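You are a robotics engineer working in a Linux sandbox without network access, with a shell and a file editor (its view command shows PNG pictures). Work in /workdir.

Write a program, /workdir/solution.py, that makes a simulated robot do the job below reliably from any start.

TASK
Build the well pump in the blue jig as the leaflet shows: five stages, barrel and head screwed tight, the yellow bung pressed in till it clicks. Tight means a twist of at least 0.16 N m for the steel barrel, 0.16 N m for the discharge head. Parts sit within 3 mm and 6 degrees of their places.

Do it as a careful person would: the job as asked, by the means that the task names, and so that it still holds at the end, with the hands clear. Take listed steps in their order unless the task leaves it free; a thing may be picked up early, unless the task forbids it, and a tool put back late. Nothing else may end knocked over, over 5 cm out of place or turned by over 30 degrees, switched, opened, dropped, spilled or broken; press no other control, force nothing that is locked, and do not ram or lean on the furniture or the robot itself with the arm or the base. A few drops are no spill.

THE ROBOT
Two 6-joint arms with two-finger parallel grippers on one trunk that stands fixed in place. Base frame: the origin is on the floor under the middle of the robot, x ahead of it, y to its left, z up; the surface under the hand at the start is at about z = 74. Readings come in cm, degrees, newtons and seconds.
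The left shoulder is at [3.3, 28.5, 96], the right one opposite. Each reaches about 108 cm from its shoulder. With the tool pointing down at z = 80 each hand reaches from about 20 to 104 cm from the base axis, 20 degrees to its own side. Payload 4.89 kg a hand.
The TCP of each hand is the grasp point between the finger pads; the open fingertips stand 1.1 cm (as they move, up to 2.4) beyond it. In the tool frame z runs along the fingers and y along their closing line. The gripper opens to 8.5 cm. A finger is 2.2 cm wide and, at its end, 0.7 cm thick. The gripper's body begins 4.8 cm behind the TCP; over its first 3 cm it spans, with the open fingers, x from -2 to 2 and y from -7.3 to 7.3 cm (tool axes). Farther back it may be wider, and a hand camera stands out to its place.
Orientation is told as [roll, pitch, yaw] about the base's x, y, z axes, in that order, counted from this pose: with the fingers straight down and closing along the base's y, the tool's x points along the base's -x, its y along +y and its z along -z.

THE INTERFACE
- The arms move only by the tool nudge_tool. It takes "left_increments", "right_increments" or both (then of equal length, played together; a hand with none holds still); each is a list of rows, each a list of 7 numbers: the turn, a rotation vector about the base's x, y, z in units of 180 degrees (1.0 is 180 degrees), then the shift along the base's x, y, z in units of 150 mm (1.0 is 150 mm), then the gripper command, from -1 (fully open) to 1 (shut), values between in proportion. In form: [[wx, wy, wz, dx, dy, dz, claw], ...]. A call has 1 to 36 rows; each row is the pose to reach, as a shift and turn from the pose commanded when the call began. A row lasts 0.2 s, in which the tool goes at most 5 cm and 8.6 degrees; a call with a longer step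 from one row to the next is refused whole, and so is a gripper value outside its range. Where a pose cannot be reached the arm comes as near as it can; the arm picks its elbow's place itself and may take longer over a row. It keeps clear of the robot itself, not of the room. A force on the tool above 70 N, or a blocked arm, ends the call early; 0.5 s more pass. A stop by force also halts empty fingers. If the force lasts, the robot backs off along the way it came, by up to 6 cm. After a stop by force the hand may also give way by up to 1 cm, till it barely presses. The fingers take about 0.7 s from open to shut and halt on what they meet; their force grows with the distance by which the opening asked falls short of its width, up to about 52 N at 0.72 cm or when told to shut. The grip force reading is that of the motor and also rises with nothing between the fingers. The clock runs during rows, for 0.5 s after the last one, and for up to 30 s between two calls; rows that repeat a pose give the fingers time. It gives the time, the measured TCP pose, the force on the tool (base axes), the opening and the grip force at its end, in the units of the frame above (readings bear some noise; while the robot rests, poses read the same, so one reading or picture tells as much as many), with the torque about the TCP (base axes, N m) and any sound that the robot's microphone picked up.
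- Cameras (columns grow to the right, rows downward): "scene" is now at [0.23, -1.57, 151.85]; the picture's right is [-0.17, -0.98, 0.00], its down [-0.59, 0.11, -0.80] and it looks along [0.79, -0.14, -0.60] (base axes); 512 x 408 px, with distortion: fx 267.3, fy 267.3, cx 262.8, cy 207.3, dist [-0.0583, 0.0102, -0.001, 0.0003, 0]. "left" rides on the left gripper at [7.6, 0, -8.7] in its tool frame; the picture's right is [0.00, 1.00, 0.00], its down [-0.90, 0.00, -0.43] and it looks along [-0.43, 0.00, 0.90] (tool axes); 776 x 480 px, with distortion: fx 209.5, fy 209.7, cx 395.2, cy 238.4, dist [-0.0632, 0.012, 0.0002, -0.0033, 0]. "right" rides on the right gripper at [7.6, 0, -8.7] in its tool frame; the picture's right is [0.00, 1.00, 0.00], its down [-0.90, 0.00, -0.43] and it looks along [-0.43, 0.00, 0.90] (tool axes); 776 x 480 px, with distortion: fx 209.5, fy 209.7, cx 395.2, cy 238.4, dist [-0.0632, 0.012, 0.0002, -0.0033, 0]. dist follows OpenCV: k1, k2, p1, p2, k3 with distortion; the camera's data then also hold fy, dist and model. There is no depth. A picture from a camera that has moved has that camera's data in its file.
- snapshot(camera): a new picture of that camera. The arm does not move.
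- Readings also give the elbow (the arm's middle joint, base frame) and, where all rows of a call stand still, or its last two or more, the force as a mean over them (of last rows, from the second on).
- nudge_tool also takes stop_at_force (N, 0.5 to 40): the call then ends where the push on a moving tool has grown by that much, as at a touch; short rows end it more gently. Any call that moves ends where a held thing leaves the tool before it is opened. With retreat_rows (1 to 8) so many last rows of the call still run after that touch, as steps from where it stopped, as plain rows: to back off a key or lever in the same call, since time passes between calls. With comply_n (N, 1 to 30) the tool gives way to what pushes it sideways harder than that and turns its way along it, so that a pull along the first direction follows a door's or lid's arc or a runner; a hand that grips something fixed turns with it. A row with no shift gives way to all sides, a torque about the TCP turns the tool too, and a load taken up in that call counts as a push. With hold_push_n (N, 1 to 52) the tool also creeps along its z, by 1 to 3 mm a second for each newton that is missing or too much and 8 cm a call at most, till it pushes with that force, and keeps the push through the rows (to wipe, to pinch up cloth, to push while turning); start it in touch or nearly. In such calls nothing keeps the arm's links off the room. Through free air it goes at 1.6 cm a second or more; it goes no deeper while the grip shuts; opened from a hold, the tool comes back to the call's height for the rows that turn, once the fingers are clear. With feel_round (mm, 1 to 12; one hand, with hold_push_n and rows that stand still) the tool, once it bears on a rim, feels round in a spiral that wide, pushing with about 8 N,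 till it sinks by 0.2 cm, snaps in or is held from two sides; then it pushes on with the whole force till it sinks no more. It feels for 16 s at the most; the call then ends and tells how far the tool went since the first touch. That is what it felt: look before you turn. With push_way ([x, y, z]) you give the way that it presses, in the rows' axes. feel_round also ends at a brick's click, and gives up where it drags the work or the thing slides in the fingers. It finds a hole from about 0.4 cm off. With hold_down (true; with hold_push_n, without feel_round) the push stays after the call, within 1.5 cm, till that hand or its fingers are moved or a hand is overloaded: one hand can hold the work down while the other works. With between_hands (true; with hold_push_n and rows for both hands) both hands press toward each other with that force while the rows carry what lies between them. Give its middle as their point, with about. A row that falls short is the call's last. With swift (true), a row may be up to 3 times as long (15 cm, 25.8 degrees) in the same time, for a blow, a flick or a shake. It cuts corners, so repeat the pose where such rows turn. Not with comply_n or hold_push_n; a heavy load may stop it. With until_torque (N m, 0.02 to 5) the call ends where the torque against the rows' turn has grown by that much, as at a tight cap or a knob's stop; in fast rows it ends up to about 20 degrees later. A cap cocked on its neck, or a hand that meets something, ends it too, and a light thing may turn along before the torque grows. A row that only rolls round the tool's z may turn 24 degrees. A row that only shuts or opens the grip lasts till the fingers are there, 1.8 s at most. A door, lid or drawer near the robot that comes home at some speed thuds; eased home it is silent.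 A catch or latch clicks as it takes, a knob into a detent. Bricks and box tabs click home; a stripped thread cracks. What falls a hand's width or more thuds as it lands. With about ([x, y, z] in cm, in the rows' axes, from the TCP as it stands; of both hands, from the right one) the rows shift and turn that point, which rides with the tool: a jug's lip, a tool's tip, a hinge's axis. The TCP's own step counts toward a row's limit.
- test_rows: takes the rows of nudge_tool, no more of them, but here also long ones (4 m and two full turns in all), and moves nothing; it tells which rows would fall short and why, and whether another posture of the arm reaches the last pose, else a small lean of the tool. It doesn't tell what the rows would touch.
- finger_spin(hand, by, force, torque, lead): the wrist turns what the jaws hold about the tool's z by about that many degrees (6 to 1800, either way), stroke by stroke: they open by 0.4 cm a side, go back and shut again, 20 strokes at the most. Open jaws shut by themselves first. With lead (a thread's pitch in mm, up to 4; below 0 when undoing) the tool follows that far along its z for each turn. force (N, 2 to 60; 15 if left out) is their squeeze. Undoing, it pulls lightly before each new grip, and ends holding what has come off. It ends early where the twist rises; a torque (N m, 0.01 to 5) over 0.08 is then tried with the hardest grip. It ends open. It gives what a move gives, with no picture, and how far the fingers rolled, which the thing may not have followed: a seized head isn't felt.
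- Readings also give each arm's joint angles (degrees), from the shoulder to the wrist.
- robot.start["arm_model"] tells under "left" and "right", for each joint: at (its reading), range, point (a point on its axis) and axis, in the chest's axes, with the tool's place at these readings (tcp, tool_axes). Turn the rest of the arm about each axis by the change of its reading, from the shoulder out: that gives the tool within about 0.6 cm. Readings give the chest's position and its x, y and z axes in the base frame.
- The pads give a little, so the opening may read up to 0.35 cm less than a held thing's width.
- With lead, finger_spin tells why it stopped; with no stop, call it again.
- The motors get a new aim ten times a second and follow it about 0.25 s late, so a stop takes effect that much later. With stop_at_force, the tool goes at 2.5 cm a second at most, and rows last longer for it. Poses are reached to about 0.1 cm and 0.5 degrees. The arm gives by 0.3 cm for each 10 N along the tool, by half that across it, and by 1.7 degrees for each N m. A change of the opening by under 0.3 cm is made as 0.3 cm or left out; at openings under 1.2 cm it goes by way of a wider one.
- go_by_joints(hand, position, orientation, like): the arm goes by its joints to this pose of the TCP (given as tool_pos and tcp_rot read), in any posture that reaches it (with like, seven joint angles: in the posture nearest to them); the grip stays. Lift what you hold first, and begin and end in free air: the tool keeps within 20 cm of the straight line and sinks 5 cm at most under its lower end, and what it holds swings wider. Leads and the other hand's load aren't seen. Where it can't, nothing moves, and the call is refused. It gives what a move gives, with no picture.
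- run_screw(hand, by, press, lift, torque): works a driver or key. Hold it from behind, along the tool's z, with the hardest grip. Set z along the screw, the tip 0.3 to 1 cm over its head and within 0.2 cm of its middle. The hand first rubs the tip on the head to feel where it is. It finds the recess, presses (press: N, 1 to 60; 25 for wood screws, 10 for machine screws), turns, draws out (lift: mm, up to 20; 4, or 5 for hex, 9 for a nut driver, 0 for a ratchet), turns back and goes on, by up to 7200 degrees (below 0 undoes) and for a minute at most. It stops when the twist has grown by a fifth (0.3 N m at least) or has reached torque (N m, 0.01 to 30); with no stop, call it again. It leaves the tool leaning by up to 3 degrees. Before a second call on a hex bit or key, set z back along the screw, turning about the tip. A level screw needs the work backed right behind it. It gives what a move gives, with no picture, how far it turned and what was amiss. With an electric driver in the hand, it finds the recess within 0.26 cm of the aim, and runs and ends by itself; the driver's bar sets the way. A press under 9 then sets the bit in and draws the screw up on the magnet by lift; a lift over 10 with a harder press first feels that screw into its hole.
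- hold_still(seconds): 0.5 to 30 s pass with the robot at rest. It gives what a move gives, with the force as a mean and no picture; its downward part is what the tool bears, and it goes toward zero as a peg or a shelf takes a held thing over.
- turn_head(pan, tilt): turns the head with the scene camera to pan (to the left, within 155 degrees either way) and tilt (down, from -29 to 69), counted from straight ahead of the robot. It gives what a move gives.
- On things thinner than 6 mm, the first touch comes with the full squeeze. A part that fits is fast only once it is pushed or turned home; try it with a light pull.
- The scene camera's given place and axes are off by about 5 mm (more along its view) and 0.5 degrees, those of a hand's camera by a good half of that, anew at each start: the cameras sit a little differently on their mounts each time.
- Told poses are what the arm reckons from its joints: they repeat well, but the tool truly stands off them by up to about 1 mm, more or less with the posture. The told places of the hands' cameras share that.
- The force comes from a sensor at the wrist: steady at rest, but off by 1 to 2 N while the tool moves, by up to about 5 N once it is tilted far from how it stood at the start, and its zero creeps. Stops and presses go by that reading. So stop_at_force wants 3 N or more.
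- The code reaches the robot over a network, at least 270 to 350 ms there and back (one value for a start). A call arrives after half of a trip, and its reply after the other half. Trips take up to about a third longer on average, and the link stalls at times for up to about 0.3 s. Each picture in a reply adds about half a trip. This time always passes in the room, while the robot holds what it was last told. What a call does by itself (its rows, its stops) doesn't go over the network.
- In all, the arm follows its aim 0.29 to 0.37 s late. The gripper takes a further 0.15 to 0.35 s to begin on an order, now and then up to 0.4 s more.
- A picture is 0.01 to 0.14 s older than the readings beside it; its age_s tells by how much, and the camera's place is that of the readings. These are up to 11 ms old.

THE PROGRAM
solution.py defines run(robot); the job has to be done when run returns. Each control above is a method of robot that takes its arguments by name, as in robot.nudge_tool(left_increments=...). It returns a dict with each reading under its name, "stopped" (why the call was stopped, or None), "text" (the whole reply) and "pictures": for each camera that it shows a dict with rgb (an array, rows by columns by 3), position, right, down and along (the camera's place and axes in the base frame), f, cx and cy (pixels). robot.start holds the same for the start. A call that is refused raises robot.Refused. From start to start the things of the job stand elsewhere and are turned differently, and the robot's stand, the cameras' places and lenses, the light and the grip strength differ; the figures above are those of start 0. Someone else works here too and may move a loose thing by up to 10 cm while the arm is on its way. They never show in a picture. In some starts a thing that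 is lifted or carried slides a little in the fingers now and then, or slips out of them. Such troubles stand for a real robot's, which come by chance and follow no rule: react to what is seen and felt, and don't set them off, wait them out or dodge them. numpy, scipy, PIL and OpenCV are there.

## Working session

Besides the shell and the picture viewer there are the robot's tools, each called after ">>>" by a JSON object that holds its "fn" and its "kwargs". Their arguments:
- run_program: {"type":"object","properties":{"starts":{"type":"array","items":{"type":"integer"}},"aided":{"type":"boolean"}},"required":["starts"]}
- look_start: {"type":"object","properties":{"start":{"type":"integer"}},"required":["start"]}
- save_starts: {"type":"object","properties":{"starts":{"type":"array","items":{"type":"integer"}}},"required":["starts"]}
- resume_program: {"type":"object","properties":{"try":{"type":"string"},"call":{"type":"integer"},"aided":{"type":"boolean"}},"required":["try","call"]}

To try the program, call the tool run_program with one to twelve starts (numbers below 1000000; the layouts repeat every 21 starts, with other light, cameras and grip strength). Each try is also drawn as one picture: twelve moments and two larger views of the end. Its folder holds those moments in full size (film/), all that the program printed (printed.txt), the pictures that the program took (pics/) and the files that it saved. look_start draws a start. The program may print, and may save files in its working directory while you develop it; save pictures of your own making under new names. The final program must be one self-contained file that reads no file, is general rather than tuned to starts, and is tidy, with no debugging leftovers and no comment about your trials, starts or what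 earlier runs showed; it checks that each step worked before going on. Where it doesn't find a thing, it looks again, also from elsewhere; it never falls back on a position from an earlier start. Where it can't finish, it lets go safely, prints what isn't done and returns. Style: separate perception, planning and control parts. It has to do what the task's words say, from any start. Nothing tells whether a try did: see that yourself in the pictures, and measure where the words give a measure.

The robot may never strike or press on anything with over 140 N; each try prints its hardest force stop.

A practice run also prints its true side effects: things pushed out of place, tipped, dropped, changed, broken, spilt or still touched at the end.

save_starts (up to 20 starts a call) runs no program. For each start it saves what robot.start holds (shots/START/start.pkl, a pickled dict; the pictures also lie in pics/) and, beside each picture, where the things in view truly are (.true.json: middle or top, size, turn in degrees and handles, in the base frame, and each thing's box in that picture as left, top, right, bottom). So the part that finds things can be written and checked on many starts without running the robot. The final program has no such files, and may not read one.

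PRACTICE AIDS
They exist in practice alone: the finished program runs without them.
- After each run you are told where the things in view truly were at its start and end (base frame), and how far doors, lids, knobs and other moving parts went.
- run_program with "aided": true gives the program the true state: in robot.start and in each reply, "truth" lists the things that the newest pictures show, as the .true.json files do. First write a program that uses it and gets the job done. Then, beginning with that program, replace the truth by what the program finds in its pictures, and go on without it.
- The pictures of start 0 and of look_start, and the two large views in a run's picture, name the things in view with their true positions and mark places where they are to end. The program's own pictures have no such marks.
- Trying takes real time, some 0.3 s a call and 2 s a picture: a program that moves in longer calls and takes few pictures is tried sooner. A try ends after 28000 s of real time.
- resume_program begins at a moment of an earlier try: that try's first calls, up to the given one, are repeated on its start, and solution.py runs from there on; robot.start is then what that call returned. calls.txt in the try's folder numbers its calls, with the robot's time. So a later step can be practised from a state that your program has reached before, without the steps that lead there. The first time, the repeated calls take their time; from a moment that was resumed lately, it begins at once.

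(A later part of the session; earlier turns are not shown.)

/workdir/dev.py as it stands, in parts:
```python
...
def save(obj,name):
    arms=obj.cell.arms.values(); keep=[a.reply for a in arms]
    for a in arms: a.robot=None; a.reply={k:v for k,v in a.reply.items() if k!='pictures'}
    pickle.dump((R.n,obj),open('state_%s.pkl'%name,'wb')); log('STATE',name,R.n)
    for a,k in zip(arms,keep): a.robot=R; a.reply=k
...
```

>>> {"fn": "run_program", "kwargs": {"starts": [175,176,177,178,180,189,190,191,192,193,194,195]}}

```text
start 175: the program ran to its end; ended at 2343 s after 1261 calls; force stops 0; side effects: none; picture: runs/038_start175/film.png
truly, at the start (base frame, cm): suction housing middle [85.1, -12.2, 76.6], turned -7.0 degrees; strainer band middle [76.5, -17.6, 75.0], turned -80.0 degrees; pump shaft middle [94.5, 25.0, 81.4], turned -90.0 degrees; stage impeller middle [80.7, 18.5, 74.8], turned 4.0 degrees; stage diffuser middle [97.0, -4.7, 75.0], turned 111.0 degrees; stage impeller middle [88.7, 36.4, 74.8], turned 4.0 degrees; stage diffuser middle [98.6, -22.7, 75.0], turned 66.0 degrees; stage impeller middle [111.2, 26.7, 74.8], turned 64.0 degrees; stage diffuser middle [73.4, -0.3, 75.0], turned -140.0 degrees; stage impeller middle [72.5, 33.8, 74.8], turned 113.0 degrees; stage diffuser middle [73.4, -36.6, 75.0], turned -98.0 degrees; stage impeller middle [81.1, 29.6, 74.8], turned -157.0 degrees; stage diffuser middle [77.8, -27.8, 75.0], turned -176.0 degrees; bronze bush middle [66.2, 41.1, 74.7], turned -179.0 degrees; valve seat middle [66.8, 10.5, 75.0], turned -141.0 degrees; valve poppet middle [93.8, 42.7, 74.9], turned -100.0 degrees
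truly, at the end (base frame, cm): suction housing middle [86.0, 0.0, 77.6], turned -1.0 degrees; strainer band middle [86.0, 0.0, 77.6], turned -130.0 degrees; stage diffuser middle [86.0, 0.0, 86.0], turned 98.0 degrees; stage diffuser middle [86.0, 0.0, 87.7], turned 98.0 degrees; stage diffuser middle [86.0, 0.0, 84.3], turned 166.0 degrees; stage diffuser middle [86.0, 0.0, 81.0], turned -76.0 degrees; stage diffuser middle [85.9, 0.0, 82.7], turned -161.0 degrees; valve seat middle [86.0, 0.0, 89.5], turned -141.0 degrees; valve poppet middle [86.0, 0.1, 90.6], turned -127.0 degrees; valve spring middle [86.1, 0.1, 91.0], turned -145.0 degrees; steel barrel middle [86.0, 0.0, 84.8], turned -67.0 degrees; discharge head middle [86.0, 0.0, 92.0], turned -2.0 degrees; transit bung middle [86.0, 0.0, 94.5], turned 145.0 degrees
Looking for a part: the diffuser has slipped out of the fingers.
Looking for a part: the diffuser has slipped out of the fingers.
The steel barrel does not meet its thread.
The steel barrel is tightened with 0.61 N m after 3.01 turns.
Taking a part anew: the discharge head has slid in the fingers.
The discharge head is tightened with 0.62 N m after 3.01 turns.
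The pump is built.

start 176: the program ran to its end; ended at 2025 s after 1017 calls; force stops 0; side effects: none; picture: runs/038_start176/film.png
truly, at the start (base frame, cm): suction housing middle [76.1, 17.6, 76.6], turned 8.0 degrees; strainer band middle [101.6, -36.3, 75.0], turned -179.0 degrees; pump shaft middle [94.5, 30.0, 81.4], turned -90.0 degrees; stage impeller middle [66.4, 16.2, 74.8], turned 42.0 degrees; stage diffuser middle [68.3, -10.5, 75.0], turned -171.0 degrees; stage impeller middle [76.2, 25.4, 74.8], turned 85.0 degrees; stage diffuser middle [94.2, -9.7, 75.0], turned -115.0 degrees; stage impeller middle [65.8, 44.8, 74.8], turned 123.0 degrees; stage diffuser middle [78.9, -30.0, 75.0], turned -99.0 degrees; stage impeller middle [64.8, 24.7, 74.8], turned 73.0 degrees; stage diffuser middle [67.4, -31.1, 75.0], turned 127.0 degrees; stage impeller middle [91.7, 52.1, 74.8], turned 38.0 degrees; stage diffuser middle [92.1, -31.4, 75.0], turned 26.0 degrees; bronze bush middle [89.8, 35.8, 74.7], turned -48.0 degrees; valve seat middle [99.2, 16.1, 75.0], turned 136.0 degrees; valve poppet middle [78.7, 43.9, 74.9], turned 86.0 degrees
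truly, at the end (base frame, cm): suction housing middle [86.0, 5.0, 77.6], turned -1.0 degrees; strainer band middle [86.0, 4.9, 77.6], turned -163.0 degrees; stage diffuser middle [86.0, 4.9, 84.3], turned -171.0 degrees; stage diffuser middle [86.0, 5.0, 87.7], turned -104.0 degrees; stage diffuser middle [86.0, 4.9, 82.7], turned -81.0 degrees; stage diffuser middle [86.0, 4.9, 81.0], turned 148.0 degrees; stage diffuser middle [86.0, 4.9, 86.0], turned 54.0 degrees; valve seat middle [86.0, 5.0, 89.5], turned 129.0 degrees; valve poppet middle [85.9, 5.0, 90.6], turned 62.0 degrees; valve spring middle [85.9, 4.9, 91.0], turned 69.0 degrees; steel barrel middle [86.0, 5.0, 84.8], turned -110.0 degrees; discharge head middle [86.0, 5.0, 92.0], turned 10.0 degrees; transit bung middle [86.0, 5.0, 94.5], turned 86.0 degrees
Taking a part anew: the pump shaft has slid in the fingers.
Looking for a part: the impeller has slipped out of the fingers.
The steel barrel is tightened with 0.71 N m after 3.02 turns.
The discharge head is tightened with 0.53 N m after 2.98 turns.
The pump is built.

start 177: the program ran to its end; ended at 1992 s after 1052 calls; force stops 0; side effects: none; picture: runs/038_start177/film.png
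truly, at the start (base frame, cm): suction housing middle [96.1, 13.2, 76.6], turned 19.0 degrees; strainer band middle [70.7, 9.7, 75.0], turned 85.0 degrees; pump shaft middle [94.5, 25.0, 81.4], turned -90.0 degrees; stage impeller middle [99.0, -0.1, 74.8], turned -115.0 degrees; stage diffuser middle [68.8, -24.8, 75.0], turned 6.0 degrees; stage impeller middle [78.3, 47.4, 74.8], turned -63.0 degrees; stage diffuser middle [77.1, -24.2, 75.0], turned -102.0 degrees; stage impeller middle [83.5, 12.7, 74.8], turned -63.0 degrees; stage diffuser middle [74.7, -8.9, 75.0], turned -43.0 degrees; stage impeller middle [70.2, 17.1, 74.8], turned -106.0 degrees; stage diffuser middle [88.1, -53.0, 75.0], turned 149.0 degrees; stage impeller middle [86.4, 39.4, 74.8], turned -65.0 degrees; stage diffuser middle [83.9, -36.2, 75.0], turned 152.0 degrees; bronze bush middle [74.9, 28.0, 74.7], turned -134.0 degrees; valve seat middle [97.5, -16.7, 75.0], turned -63.0 degrees; valve poppet middle [84.4, 30.9, 74.9], turned -5.0 degrees
truly, at the end (base frame, cm): suction housing middle [86.0, 0.0, 77.6], turned -1.0 degrees; strainer band middle [85.9, -0.1, 77.6], turned 83.0 degrees; valve seat middle [86.0, 0.0, 89.5], turned -52.0 degrees; valve poppet middle [86.1, 0.0, 90.6], turned -64.0 degrees; valve spring middle [86.1, 0.0, 91.0], turned 67.0 degrees; steel barrel middle [86.0, 0.0, 84.8], turned 94.0 degrees; discharge head middle [86.0, 0.0, 92.0], turned -48.0 degrees; transit bung middle [86.0, 0.0, 94.5], turned 10.0 degrees
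Looking for a part: the valve poppet has slipped out of the fingers.
The steel barrel does not meet its thread.
The steel barrel is tightened with 0.53 N m after 3.00 turns.
The discharge head is tightened with 0.63 N m after 3.01 turns.
The pump is built.

start 178: the program ran to its end; ended at 1989 s after 1016 calls; force stops 0; side effects: none; picture: runs/038_start178/film.png
truly, at the start (base frame, cm): suction housing middle [82.4, 22.9, 76.6], turned -31.0 degrees; strainer band middle [80.3, -4.4, 75.0], turned 62.0 degrees; pump shaft middle [94.5, 30.0, 81.4], turned -90.0 degrees; stage impeller middle [91.4, -5.3, 74.8], turned -1.0 degrees; stage diffuser middle [74.1, 10.7, 75.0], turned -48.0 degrees; stage impeller middle [80.2, 43.8, 74.8], turned 167.0 degrees; stage diffuser middle [69.4, -2.6, 75.0], turned -83.0 degrees; stage impeller middle [70.0, 19.0, 74.8], turned 178.0 degrees; stage diffuser middle [95.8, -16.0, 75.0], turned -98.0 degrees; stage impeller middle [105.0, 31.6, 74.8], turned 11.0 degrees; stage diffuser middle [83.7, -31.4, 75.0], turned -20.0 degrees; stage impeller middle [84.5, 31.5, 74.8], turned -80.0 degrees; stage diffuser middle [69.3, -27.9, 75.0], turned -49.0 degrees; bronze bush middle [90.9, 14.1, 74.7], turned -74.0 degrees; valve seat middle [94.0, 41.2, 75.0], turned 95.0 degrees; valve poppet middle [74.5, 33.3, 74.9], turned 102.0 degrees
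truly, at the end (base frame, cm): suction housing middle [86.0, 5.0, 77.6], turned -1.0 degrees; strainer band middle [86.0, 5.0, 77.6], turned 88.0 degrees; valve poppet middle [86.0, 5.0, 90.6], turned 84.0 degrees; valve spring middle [86.1, 5.0, 91.0], turned -42.0 degrees; steel barrel middle [86.0, 5.0, 84.8], turned 120.0 degrees; discharge head middle [86.0, 5.0, 92.0], turned 48.0 degrees; transit bung middle [86.0, 5.0, 94.5], turned -109.0 degrees
The steel barrel does not meet its thread.
The steel barrel is tightened with 0.65 N m after 3.00 turns.
The discharge head is tightened with 0.71 N m after 3.00 turns.
The pump is built.

start 180: the program ran to its end; ended at 1933 s after 968 calls; force stops 0; side effects: none; picture: runs/038_start180/film.png
truly, at the start (base frame, cm): suction housing middle [73.5, 17.3, 76.6], turned -86.0 degrees; strainer band middle [76.8, 5.4, 75.0], turned -39.0 degrees; pump shaft middle [94.5, 35.0, 81.4], turned -90.0 degrees; stage impeller middle [70.7, 27.3, 74.8], turned 111.0 degrees; stage diffuser middle [87.3, -2.5, 75.0], turned -117.0 degrees; stage impeller middle [98.0, 5.1, 74.8], turned 175.0 degrees; stage diffuser middle [66.6, 7.3, 75.0], turned 53.0 degrees; stage impeller middle [79.1, 39.2, 74.8], turned -88.0 degrees; stage diffuser middle [75.5, -30.8, 75.0], turned -155.0 degrees; stage impeller middle [92.2, 45.7, 74.8], turned -125.0 degrees; stage diffuser middle [84.9, -31.5, 75.0], turned 169.0 degrees; stage impeller middle [101.7, 48.9, 74.8], turned -125.0 degrees; stage diffuser middle [76.7, -19.3, 75.0], turned 32.0 degrees; bronze bush middle [94.7, 24.3, 74.7], turned -95.0 degrees; valve seat middle [87.3, 27.6, 75.0], turned -58.0 degrees; valve poppet middle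 [79.3, 48.3, 74.9], turned 27.0 degrees
truly, at the end (base frame, cm): suction housing middle [86.0, 10.0, 77.6], turned -91.0 degrees; strainer band middle [86.1, 9.9, 77.6], turned 22.0 degrees; stage diffuser middle [86.1, 10.0, 87.7], turned -113.0 degrees; stage diffuser middle [86.0, 10.0, 81.0], turned 60.0 degrees; stage diffuser middle [86.1, 10.0, 82.7], turned -133.0 degrees; stage diffuser middle [86.0, 10.0, 86.0], turned -168.0 degrees; stage diffuser middle [86.1, 10.0, 84.3], turned 45.0 degrees; valve seat middle [86.1, 10.0, 89.5], turned -81.0 degrees; valve poppet middle [86.1, 10.0, 90.6], turned -2.0 degrees; valve spring middle [86.1, 10.0, 91.0], turned 134.0 degrees; steel barrel middle [86.0, 10.0, 84.8], turned -109.0 degrees; discharge head middle [86.0, 10.0, 92.0], turned 5.0 degrees; transit bung middle [86.0, 10.0, 94.5], turned 59.0 degrees
The steel barrel is tightened with 0.51 N m after 2.99 turns.
The discharge head is tightened with 0.58 N m after 3.01 turns.
The pump is built.

start 189: the program ran to its end; ended at 2122 s after 1059 calls; force stops 0; side effects: none; picture: runs/038_start189/film.png
truly, at the start (base frame, cm): suction housing middle [81.4, 21.5, 76.6], turned -124.0 degrees; strainer band middle [81.3, -25.9, 75.0], turned 156.0 degrees; pump shaft middle [94.5, 20.0, 81.4], turned -90.0 degrees; stage impeller middle [103.3, 24.0, 74.8], turned 178.0 degrees; stage diffuser middle [71.8, -13.0, 75.0], turned 26.0 degrees; stage impeller middle [87.4, 44.8, 74.8], turned -8.0 degrees; stage diffuser middle [66.6, -34.1, 75.0], turned -56.0 degrees; stage impeller middle [82.4, 33.4, 74.8], turned -172.0 degrees; stage diffuser middle [68.3, -46.3, 75.0], turned -163.0 degrees; stage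 impeller middle [91.2, -15.6, 74.8], turned 88.0 degrees; stage diffuser middle [68.8, -22.2, 75.0], turned -116.0 degrees; stage impeller middle [104.3, 34.7, 74.8], turned -39.0 degrees; stage diffuser middle [79.0, -36.2, 75.0], turned -157.0 degrees; bronze bush middle [74.6, 11.4, 74.7], turned 11.0 degrees; valve seat middle [74.5, 2.5, 75.0], turned -2.0 degrees; valve poppet middle [72.8, 32.6, 74.9], turned -143.0 degrees
truly, at the end (base frame, cm): suction housing middle [86.0, -5.0, 77.6], turned -91.0 degrees; strainer band middle [86.0, -5.0, 77.6], turned 168.0 degrees; stage diffuser middle [86.0, -5.0, 86.0], turned 27.0 degrees; stage diffuser middle [86.0, -5.0, 81.0], turned -41.0 degrees; stage diffuser middle [86.0, -5.0, 82.7], turned -131.0 degrees; stage diffuser middle [86.0, -5.0, 84.3], turned -108.0 degrees; stage diffuser middle [85.9, -5.0, 87.7], turned -138.0 degrees; valve seat middle [85.9, -5.0, 89.5], turned -6.0 degrees; valve poppet middle [85.9, -5.0, 90.6], turned -167.0 degrees; valve spring middle [85.8, -5.0, 91.0], turned -62.0 degrees; steel barrel middle [86.0, -5.0, 84.8], turned -113.0 degrees; discharge head middle [86.0, -5.0, 92.0], turned 88.0 degrees; transit bung middle [86.0, -5.0, 94.5], turned -5.0 degrees
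Looking for a part: the impeller has slipped out of the fingers.
The steel barrel is tightened with 0.54 N m after 3.01 turns.
The discharge head is tightened with 0.60 N m after 3.00 turns.
The pump is built.

start 190: the program ran to its end; ended at 2004 s after 1017 calls; force stops 0; side effects: none; picture: runs/038_start190/film.png
truly, at the start (base frame, cm): suction housing middle [88.2, -9.4, 76.6], turned 162.0 degrees; strainer band middle [77.8, -6.0, 75.0], turned -147.0 degrees; pump shaft middle [94.5, 30.0, 81.4], turned -90.0 degrees; stage impeller middle [72.1, 17.5, 74.8], turned -35.0 degrees; stage diffuser middle [68.1, -4.4, 75.0], turned -135.0 degrees; stage impeller middle [85.3, 22.4, 74.8], turned -179.0 degrees; stage diffuser middle [76.7, -19.2, 75.0], turned -57.0 degrees; stage impeller middle [80.7, 31.0, 74.8], turned -9.0 degrees; stage diffuser middle [85.7, -40.8, 75.0], turned -53.0 degrees; stage impeller middle [95.3, 48.2, 74.8], turned -29.0 degrees; stage diffuser middle [65.3, -18.2, 75.0], turned -158.0 degrees; stage impeller middle [90.1, 37.2, 74.8], turned -159.0 degrees; stage diffuser middle [70.2, -33.2, 75.0], turned 79.0 degrees; bronze bush middle [65.3, 24.4, 74.7], turned 164.0 degrees; valve seat middle [96.7, 19.4, 75.0], turned 52.0 degrees; valve poppet middle [103.9, 38.2, 74.9], turned 111.0 degrees
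truly, at the end (base frame, cm): suction housing middle [86.0, 5.0, 77.6], turned 179.0 degrees; strainer band middle [85.9, 5.0, 77.6], turned -152.0 degrees; valve poppet middle [86.0, 5.0, 90.6], turned 89.0 degrees; valve spring middle [86.0, 5.0, 91.0], turned -170.0 degrees; steel barrel middle [86.0, 5.0, 84.8], turned -104.0 degrees; discharge head middle [86.0, 5.0, 92.0], turned -41.0 degrees; transit bung middle [86.0, 5.0, 94.5], turned 5.0 degrees
The steel barrel does not meet its thread.
The steel barrel is tightened with 0.64 N m after 3.01 turns.
The discharge head is tightened with 0.52 N m after 3.00 turns.
The pump is built.

start 191: the program ran to its end; ended at 1795 s after 940 calls; force stops 0; side effects: none; picture: runs/038_start191/film.png
truly, at the start (base frame, cm): suction housing middle [88.6, 15.7, 76.6], turned -175.0 degrees; strainer band middle [75.3, 3.6, 75.0], turned -91.0 degrees; pump shaft middle [94.5, 25.0, 81.4], turned -90.0 degrees; stage impeller middle [77.0, 12.4, 74.8], turned -60.0 degrees; stage diffuser middle [86.7, -26.0, 75.0], turned -155.0 degrees; stage impeller middle [72.5, -3.9, 74.8], turned -180.0 degrees; stage diffuser middle [72.4, -39.7, 75.0], turned -24.0 degrees; stage impeller middle [94.8, 40.2, 74.8], turned 85.0 degrees; stage diffuser middle [77.7, -21.3, 75.0], turned -92.0 degrees; stage impeller middle [72.5, 31.5, 74.8], turned 88.0 degrees; stage diffuser middle [89.8, -34.7, 75.0], turned 97.0 degrees; stage impeller middle [83.9, 48.1, 74.8], turned -74.0 degrees; stage diffuser middle [99.6, -25.6, 75.0], turned -85.0 degrees; bronze bush middle [97.9, 45.7, 74.7], turned -150.0 degrees; valve seat middle [83.9, 30.6, 75.0], turned -94.0 degrees; valve poppet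 middle [67.9, 21.4, 74.9], turned 80.0 degrees
truly, at the end (base frame, cm): suction housing middle [86.0, 0.0, 77.6], turned 179.0 degrees; strainer band middle [86.1, 0.0, 77.6], turned -99.0 degrees; valve seat middle [86.0, 0.0, 89.5], turned -116.0 degrees; valve poppet middle [85.9, 0.0, 90.6], turned 69.0 degrees; valve spring middle [85.8, 0.0, 91.0], turned -51.0 degrees; steel barrel middle [86.0, 0.0, 84.8], turned -126.0 degrees; discharge head middle [86.0, 0.0, 92.0], turned 91.0 degrees; transit bung middle [86.0, 0.0, 94.5], turned -8.0 degrees
The steel barrel is tightened with 0.67 N m after 3.01 turns.
The discharge head is tightened with 0.67 N m after 3.00 turns.
The pump is built.

start 192: the program ran to its end; ended at 1902 s after 948 calls; force stops 0; side effects: none; picture: runs/038_start192/film.png
truly, at the start (base frame, cm): suction housing middle [78.8, 18.3, 76.6], turned 82.0 degrees; strainer band middle [97.6, -11.5, 75.0], turned 82.0 degrees; pump shaft middle [94.5, 25.0, 81.4], turned -90.0 degrees; stage impeller middle [65.2, -10.2, 74.8], turned -12.0 degrees; stage diffuser middle [84.0, -27.4, 75.0], turned 18.0 degrees; stage impeller middle [68.6, 37.1, 74.8], turned -124.0 degrees; stage diffuser middle [66.6, -37.3, 75.0], turned -45.0 degrees; stage impeller middle [75.8, 28.5, 74.8], turned 4.0 degrees; stage diffuser middle [67.3, 3.5, 75.0], turned 173.0 degrees; stage impeller middle [89.8, 19.8, 74.8], turned -88.0 degrees; stage diffuser middle [87.6, -37.0, 75.0], turned -122.0 degrees; stage impeller middle [78.1, 9.1, 74.8], turned 77.0 degrees; stage diffuser middle [68.0, -24.3, 75.0], turned 0.0 degrees; bronze bush middle [73.7, 2.8, 74.7], turned -105.0 degrees; valve seat middle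 [96.3, 12.4, 75.0], turned -10.0 degrees; valve poppet middle [88.6, 12.6, 74.9], turned 53.0 degrees
truly, at the end (base frame, cm): suction housing middle [86.0, 0.0, 77.6], turned 89.0 degrees; strainer band middle [86.0, 0.0, 77.6], turned 91.0 degrees; stage diffuser middle [86.0, 0.0, 87.7], turned 31.0 degrees; stage diffuser middle [86.0, 0.0, 81.0], turned -22.0 degrees; stage diffuser middle [86.0, 0.0, 84.3], turned 166.0 degrees; stage diffuser middle [86.0, 0.0, 86.0], turned -104.0 degrees; stage diffuser middle [86.0, 0.0, 82.7], turned 8.0 degrees; valve seat middle [86.0, 0.0, 89.5], turned -42.0 degrees; valve poppet middle [86.0, 0.0, 90.6], turned 44.0 degrees; valve spring middle [86.0, 0.0, 91.0], turned 48.0 degrees; steel barrel middle [86.0, 0.0, 84.8], turned -107.0 degrees; discharge head middle [86.0, 0.0, 92.0], turned -145.0 degrees; transit bung middle [86.0, 0.0, 94.5], turned 84.0 degrees
The steel barrel is tightened with 0.54 N m after 3.10 turns.
The discharge head is tightened with 0.60 N m after 3.03 turns.
The pump is built.

start 193: the program ran to its end; ended at 1882 s after 948 calls; force stops 0; side effects: none; picture: runs/038_start193/film.png
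truly, at the start (base frame, cm): suction housing middle [95.9, 4.3, 76.6], turned 89.0 degrees; strainer band middle [66.9, 8.8, 75.0], turned 39.0 degrees; pump shaft middle [94.5, 30.0, 81.4], turned -90.0 degrees; stage impeller middle [81.7, -12.3, 74.8], turned -103.0 degrees; stage diffuser middle [98.2, -39.8, 75.0], turned -161.0 degrees; stage impeller middle [85.1, 47.9, 74.8], turned 12.0 degrees; stage diffuser middle [72.5, -16.8, 75.0], turned -94.0 degrees; stage impeller middle [67.9, 28.5, 74.8], turned 23.0 degrees; stage diffuser middle [65.9, -41.5, 75.0], turned -41.0 degrees; stage impeller middle [81.0, 33.8, 74.8], turned -136.0 degrees; stage diffuser middle [66.8, -7.9, 75.0], turned -115.0 degrees; stage impeller middle [73.7, 44.8, 74.8], turned 144.0 degrees; stage diffuser middle [85.9, -24.8, 75.0], turned -37.0 degrees; bronze bush middle [77.5, 18.8, 74.7], turned -30.0 degrees; valve seat middle [85.0, 21.8, 75.0], turned -31.0 degrees; valve poppet middle [95.0, 15.9, 74.9], turned -32.0 degrees
truly, at the end (base frame, cm): suction housing middle [86.0, 5.0, 77.6], turned 89.0 degrees; strainer band middle [86.0, 5.0, 77.6], turned 41.0 degrees; stage diffuser middle [85.9, 5.0, 86.0], turned -136.0 degrees; stage diffuser middle [86.0, 5.0, 84.3], turned -80.0 degrees; stage diffuser middle [86.0, 5.0, 81.0], turned -12.0 degrees; stage diffuser middle [86.0, 5.0, 82.7], turned -125.0 degrees; stage diffuser middle [85.9, 5.0, 87.7], turned -68.0 degrees; valve seat middle [86.0, 5.0, 89.5], turned -46.0 degrees; valve poppet middle [85.9, 5.0, 90.6], turned -44.0 degrees; valve spring middle [85.9, 5.0, 91.0], turned 53.0 degrees; steel barrel middle [86.0, 5.0, 84.8], turned -111.0 degrees; discharge head middle [86.0, 5.0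, 92.0], turned 94.0 degrees; transit bung middle [86.0, 5.0, 94.5], turned 37.0 degrees
The steel barrel is tightened with 0.64 N m after 3.01 turns.
The discharge head is tightened with 0.51 N m after 3.00 turns.
The pump is built.

start 194: the program ran to its end; ended at 1979 s after 973 calls; force stops 0; side effects: none; picture: runs/038_start194/film.png
truly, at the start (base frame, cm): suction housing middle [96.2, 37.0, 76.6], turned 7.0 degrees; strainer band middle [68.1, -9.2, 75.0], turned 67.0 degrees; pump shaft middle [94.5, 25.0, 81.4], turned -90.0 degrees; stage impeller middle [74.6, -0.3, 74.8], turned -101.0 degrees; stage diffuser middle [96.0, -2.9, 75.0], turned -116.0 degrees; stage impeller middle [104.4, 29.9, 74.8], turned 98.0 degrees; stage diffuser middle [105.2, -25.3, 75.0], turned 137.0 degrees; stage impeller middle [76.2, 10.1, 74.8], turned -27.0 degrees; stage diffuser middle [83.4, -13.2, 75.0], turned -28.0 degrees; stage impeller middle [85.3, 33.5, 74.8], turned 95.0 degrees; stage diffuser middle [66.1, 2.4, 75.0], turned -77.0 degrees; stage impeller middle [66.6, 30.0, 74.8], turned 21.0 degrees; stage diffuser middle [92.4, -31.3, 75.0], turned 77.0 degrees; bronze bush middle [69.6, 37.4, 74.7], turned -92.0 degrees; valve seat middle [87.6, 17.7, 75.0], turned 105.0 degrees; valve poppet middle [65.4, 44.6, 74.9], turned -160.0 degrees
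truly, at the end (base frame, cm): suction housing middle [86.0, 0.0, 77.6], turned -1.0 degrees; strainer band middle [86.1, 0.0, 77.6], turned 65.0 degrees; stage diffuser middle [85.9, 0.0, 87.7], turned -130.0 degrees; stage diffuser middle [86.0, 0.0, 86.0], turned 154.0 degrees; stage diffuser middle [85.9, 0.0, 82.7], turned -22.0 degrees; stage diffuser middle [86.0, 0.0, 81.0], turned -72.0 degrees; stage diffuser middle [85.9, 0.0, 84.3], turned 97.0 degrees; valve seat middle [86.0, 0.0, 89.5], turned 73.0 degrees; valve poppet middle [85.9, 0.0, 90.6], turned 164.0 degrees; valve spring middle [85.8, 0.0, 91.0], turned -41.0 degrees; steel barrel middle [86.0, 0.0, 84.8], turned -107.0 degrees; discharge head middle [86.0, 0.0, 92.0], turned -45.0 degrees; transit bung middle [86.0, 0.0, 94.5], turned -89.0 degrees
The steel barrel does not meet its thread.
The steel barrel is tightened with 0.75 N m after 3.01 turns.
The discharge head is tightened with 0.73 N m after 3.00 turns.
The pump is built.

start 195: the program ran to its end; ended at 1805 s after 927 calls; force stops 0; side effects: none; picture: runs/038_start195/film.png
truly, at the start (base frame, cm): suction housing middle [90.1, 1.5, 76.6], turned 17.0 degrees; strainer band middle [78.1, -26.9, 75.0], turned 140.0 degrees; pump shaft middle [94.5, 15.0, 81.4], turned -90.0 degrees; stage impeller middle [75.4, 25.5, 74.8], turned 161.0 degrees; stage diffuser middle [67.3, -22.5, 75.0], turned 113.0 degrees; stage impeller middle [85.1, 24.3, 74.8], turned 147.0 degrees; stage diffuser middle [89.9, -29.8, 75.0], turned -41.0 degrees; stage impeller middle [97.7, 33.5, 74.8], turned 164.0 degrees; stage diffuser middle [100.7, -30.4, 75.0], turned -94.0 degrees; stage impeller middle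 [84.2, 36.3, 74.8], turned 37.0 degrees; stage diffuser middle [71.3, -40.3, 75.0], turned 115.0 degrees; stage impeller middle [70.8, 9.8, 74.8], turned -79.0 degrees; stage diffuser middle [94.9, -47.9, 75.0], turned 120.0 degrees; bronze bush middle [79.9, 1.6, 74.7], turned 48.0 degrees; valve seat middle [95.5, -19.5, 75.0], turned 102.0 degrees; valve poppet middle [78.4, 7.3, 74.9], turned 174.0 degrees
truly, at the end (base frame, cm): suction housing middle [86.0, -10.0, 77.6], turned -1.0 degrees; strainer band middle [86.0, -10.1, 77.6], turned 148.0 degrees; stage diffuser middle [86.0, -10.0, 81.0], turned 115.0 degrees; stage diffuser middle [86.0, -10.0, 84.3], turned -27.0 degrees; stage diffuser middle [86.0, -10.0, 87.7], turned -79.0 degrees; stage diffuser middle [86.0, -10.0, 82.7], turned 135.0 degrees; stage diffuser middle [86.0, -10.0, 86.0], turned 146.0 degrees; valve seat middle [86.0, -10.0, 89.5], turned 110.0 degrees; valve poppet middle [86.0, -10.1, 90.6], turned 164.0 degrees; valve spring middle [85.9, -10.1, 91.0], turned -62.0 degrees; steel barrel middle [86.0, -10.0, 84.8], turned -120.0 degrees; discharge head middle [86.0, -10.0, 92.0], turned 87.0 degrees; transit bung middle [86.0, -10.0, 94.5], turned 2.0 degrees
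The steel barrel is tightened with 0.56 N m after 3.02 turns.
The discharge head is tightened with 0.52 N m after 2.99 turns.
The pump is built.
```

```bash
cd /workdir && cmp solution.py runs/038_start175/solution.py && cmp solution.py tmp/pump_038.py && echo same && python3 - <<'E'
from PIL import Image, ImageDraw
S=[175,176,177,178,180,189,190,191,192,193,194,195]
W=Image.new('RGB',(3*500,4*260))
for i,s in enumerate(S):
    im=Image.open(f'runs/038_start{s}/film.png').convert('RGB').crop((70,620,570,880))
    ImageDraw.Draw(im).text((4,4),str(s),fill=(255,0,0))
    W.paste(im,(i%3*500,i//3*260))
W.save('tmp/ends_038.png')
E
grep -c "slipped" runs/038_*/printed.txt | grep -v ":0"; grep -c "has slid" runs/038_*/printed.txt | grep -v ":0"; grep -c "does not meet" runs/038_*/printed.txt | grep -v ":0"; grep -ho "[0-9.]* N m" runs/038_*/printed.txt | sort -n | sed -n '1p;$p'
```

```text
same
runs/038_start175/printed.txt:2
runs/038_start176/printed.txt:1
runs/038_start177/printed.txt:1
runs/038_start189/printed.txt:1
runs/038_start175/printed.txt:1
runs/038_start176/printed.txt:1
runs/038_start175/printed.txt:1
runs/038_start177/printed.txt:1
runs/038_start178/printed.txt:1
runs/038_start190/printed.txt:1
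runs/038_start194/printed.txt:1
0.51 N m
0.75 N m
```

View /workdir/tmp/ends_038.png

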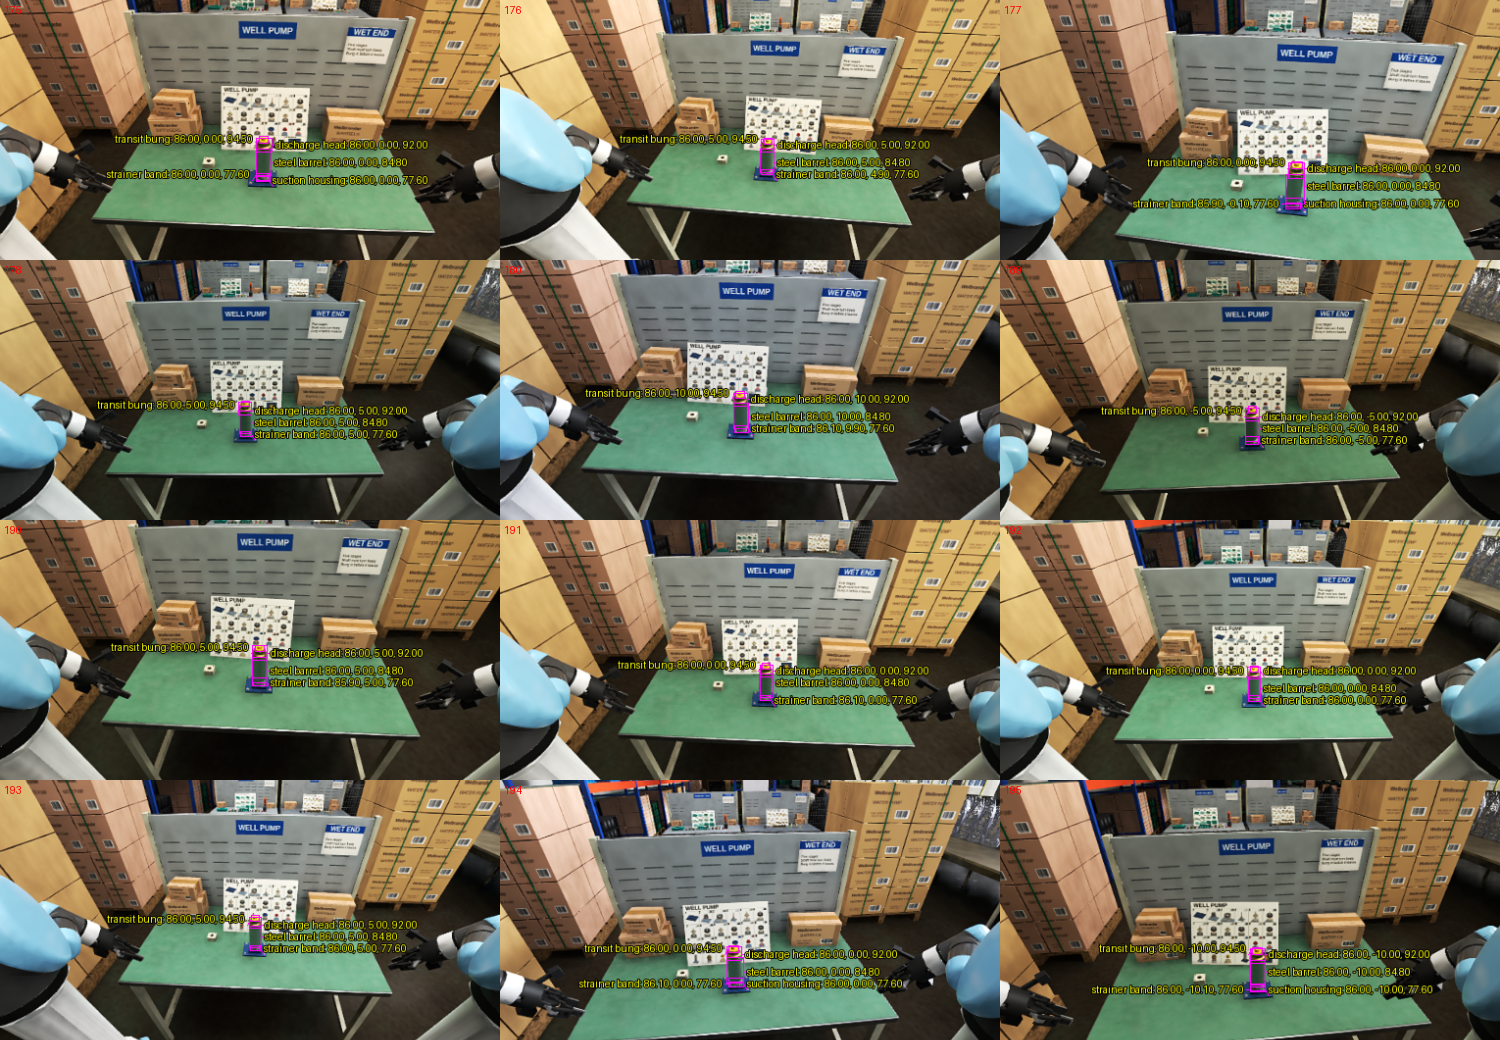

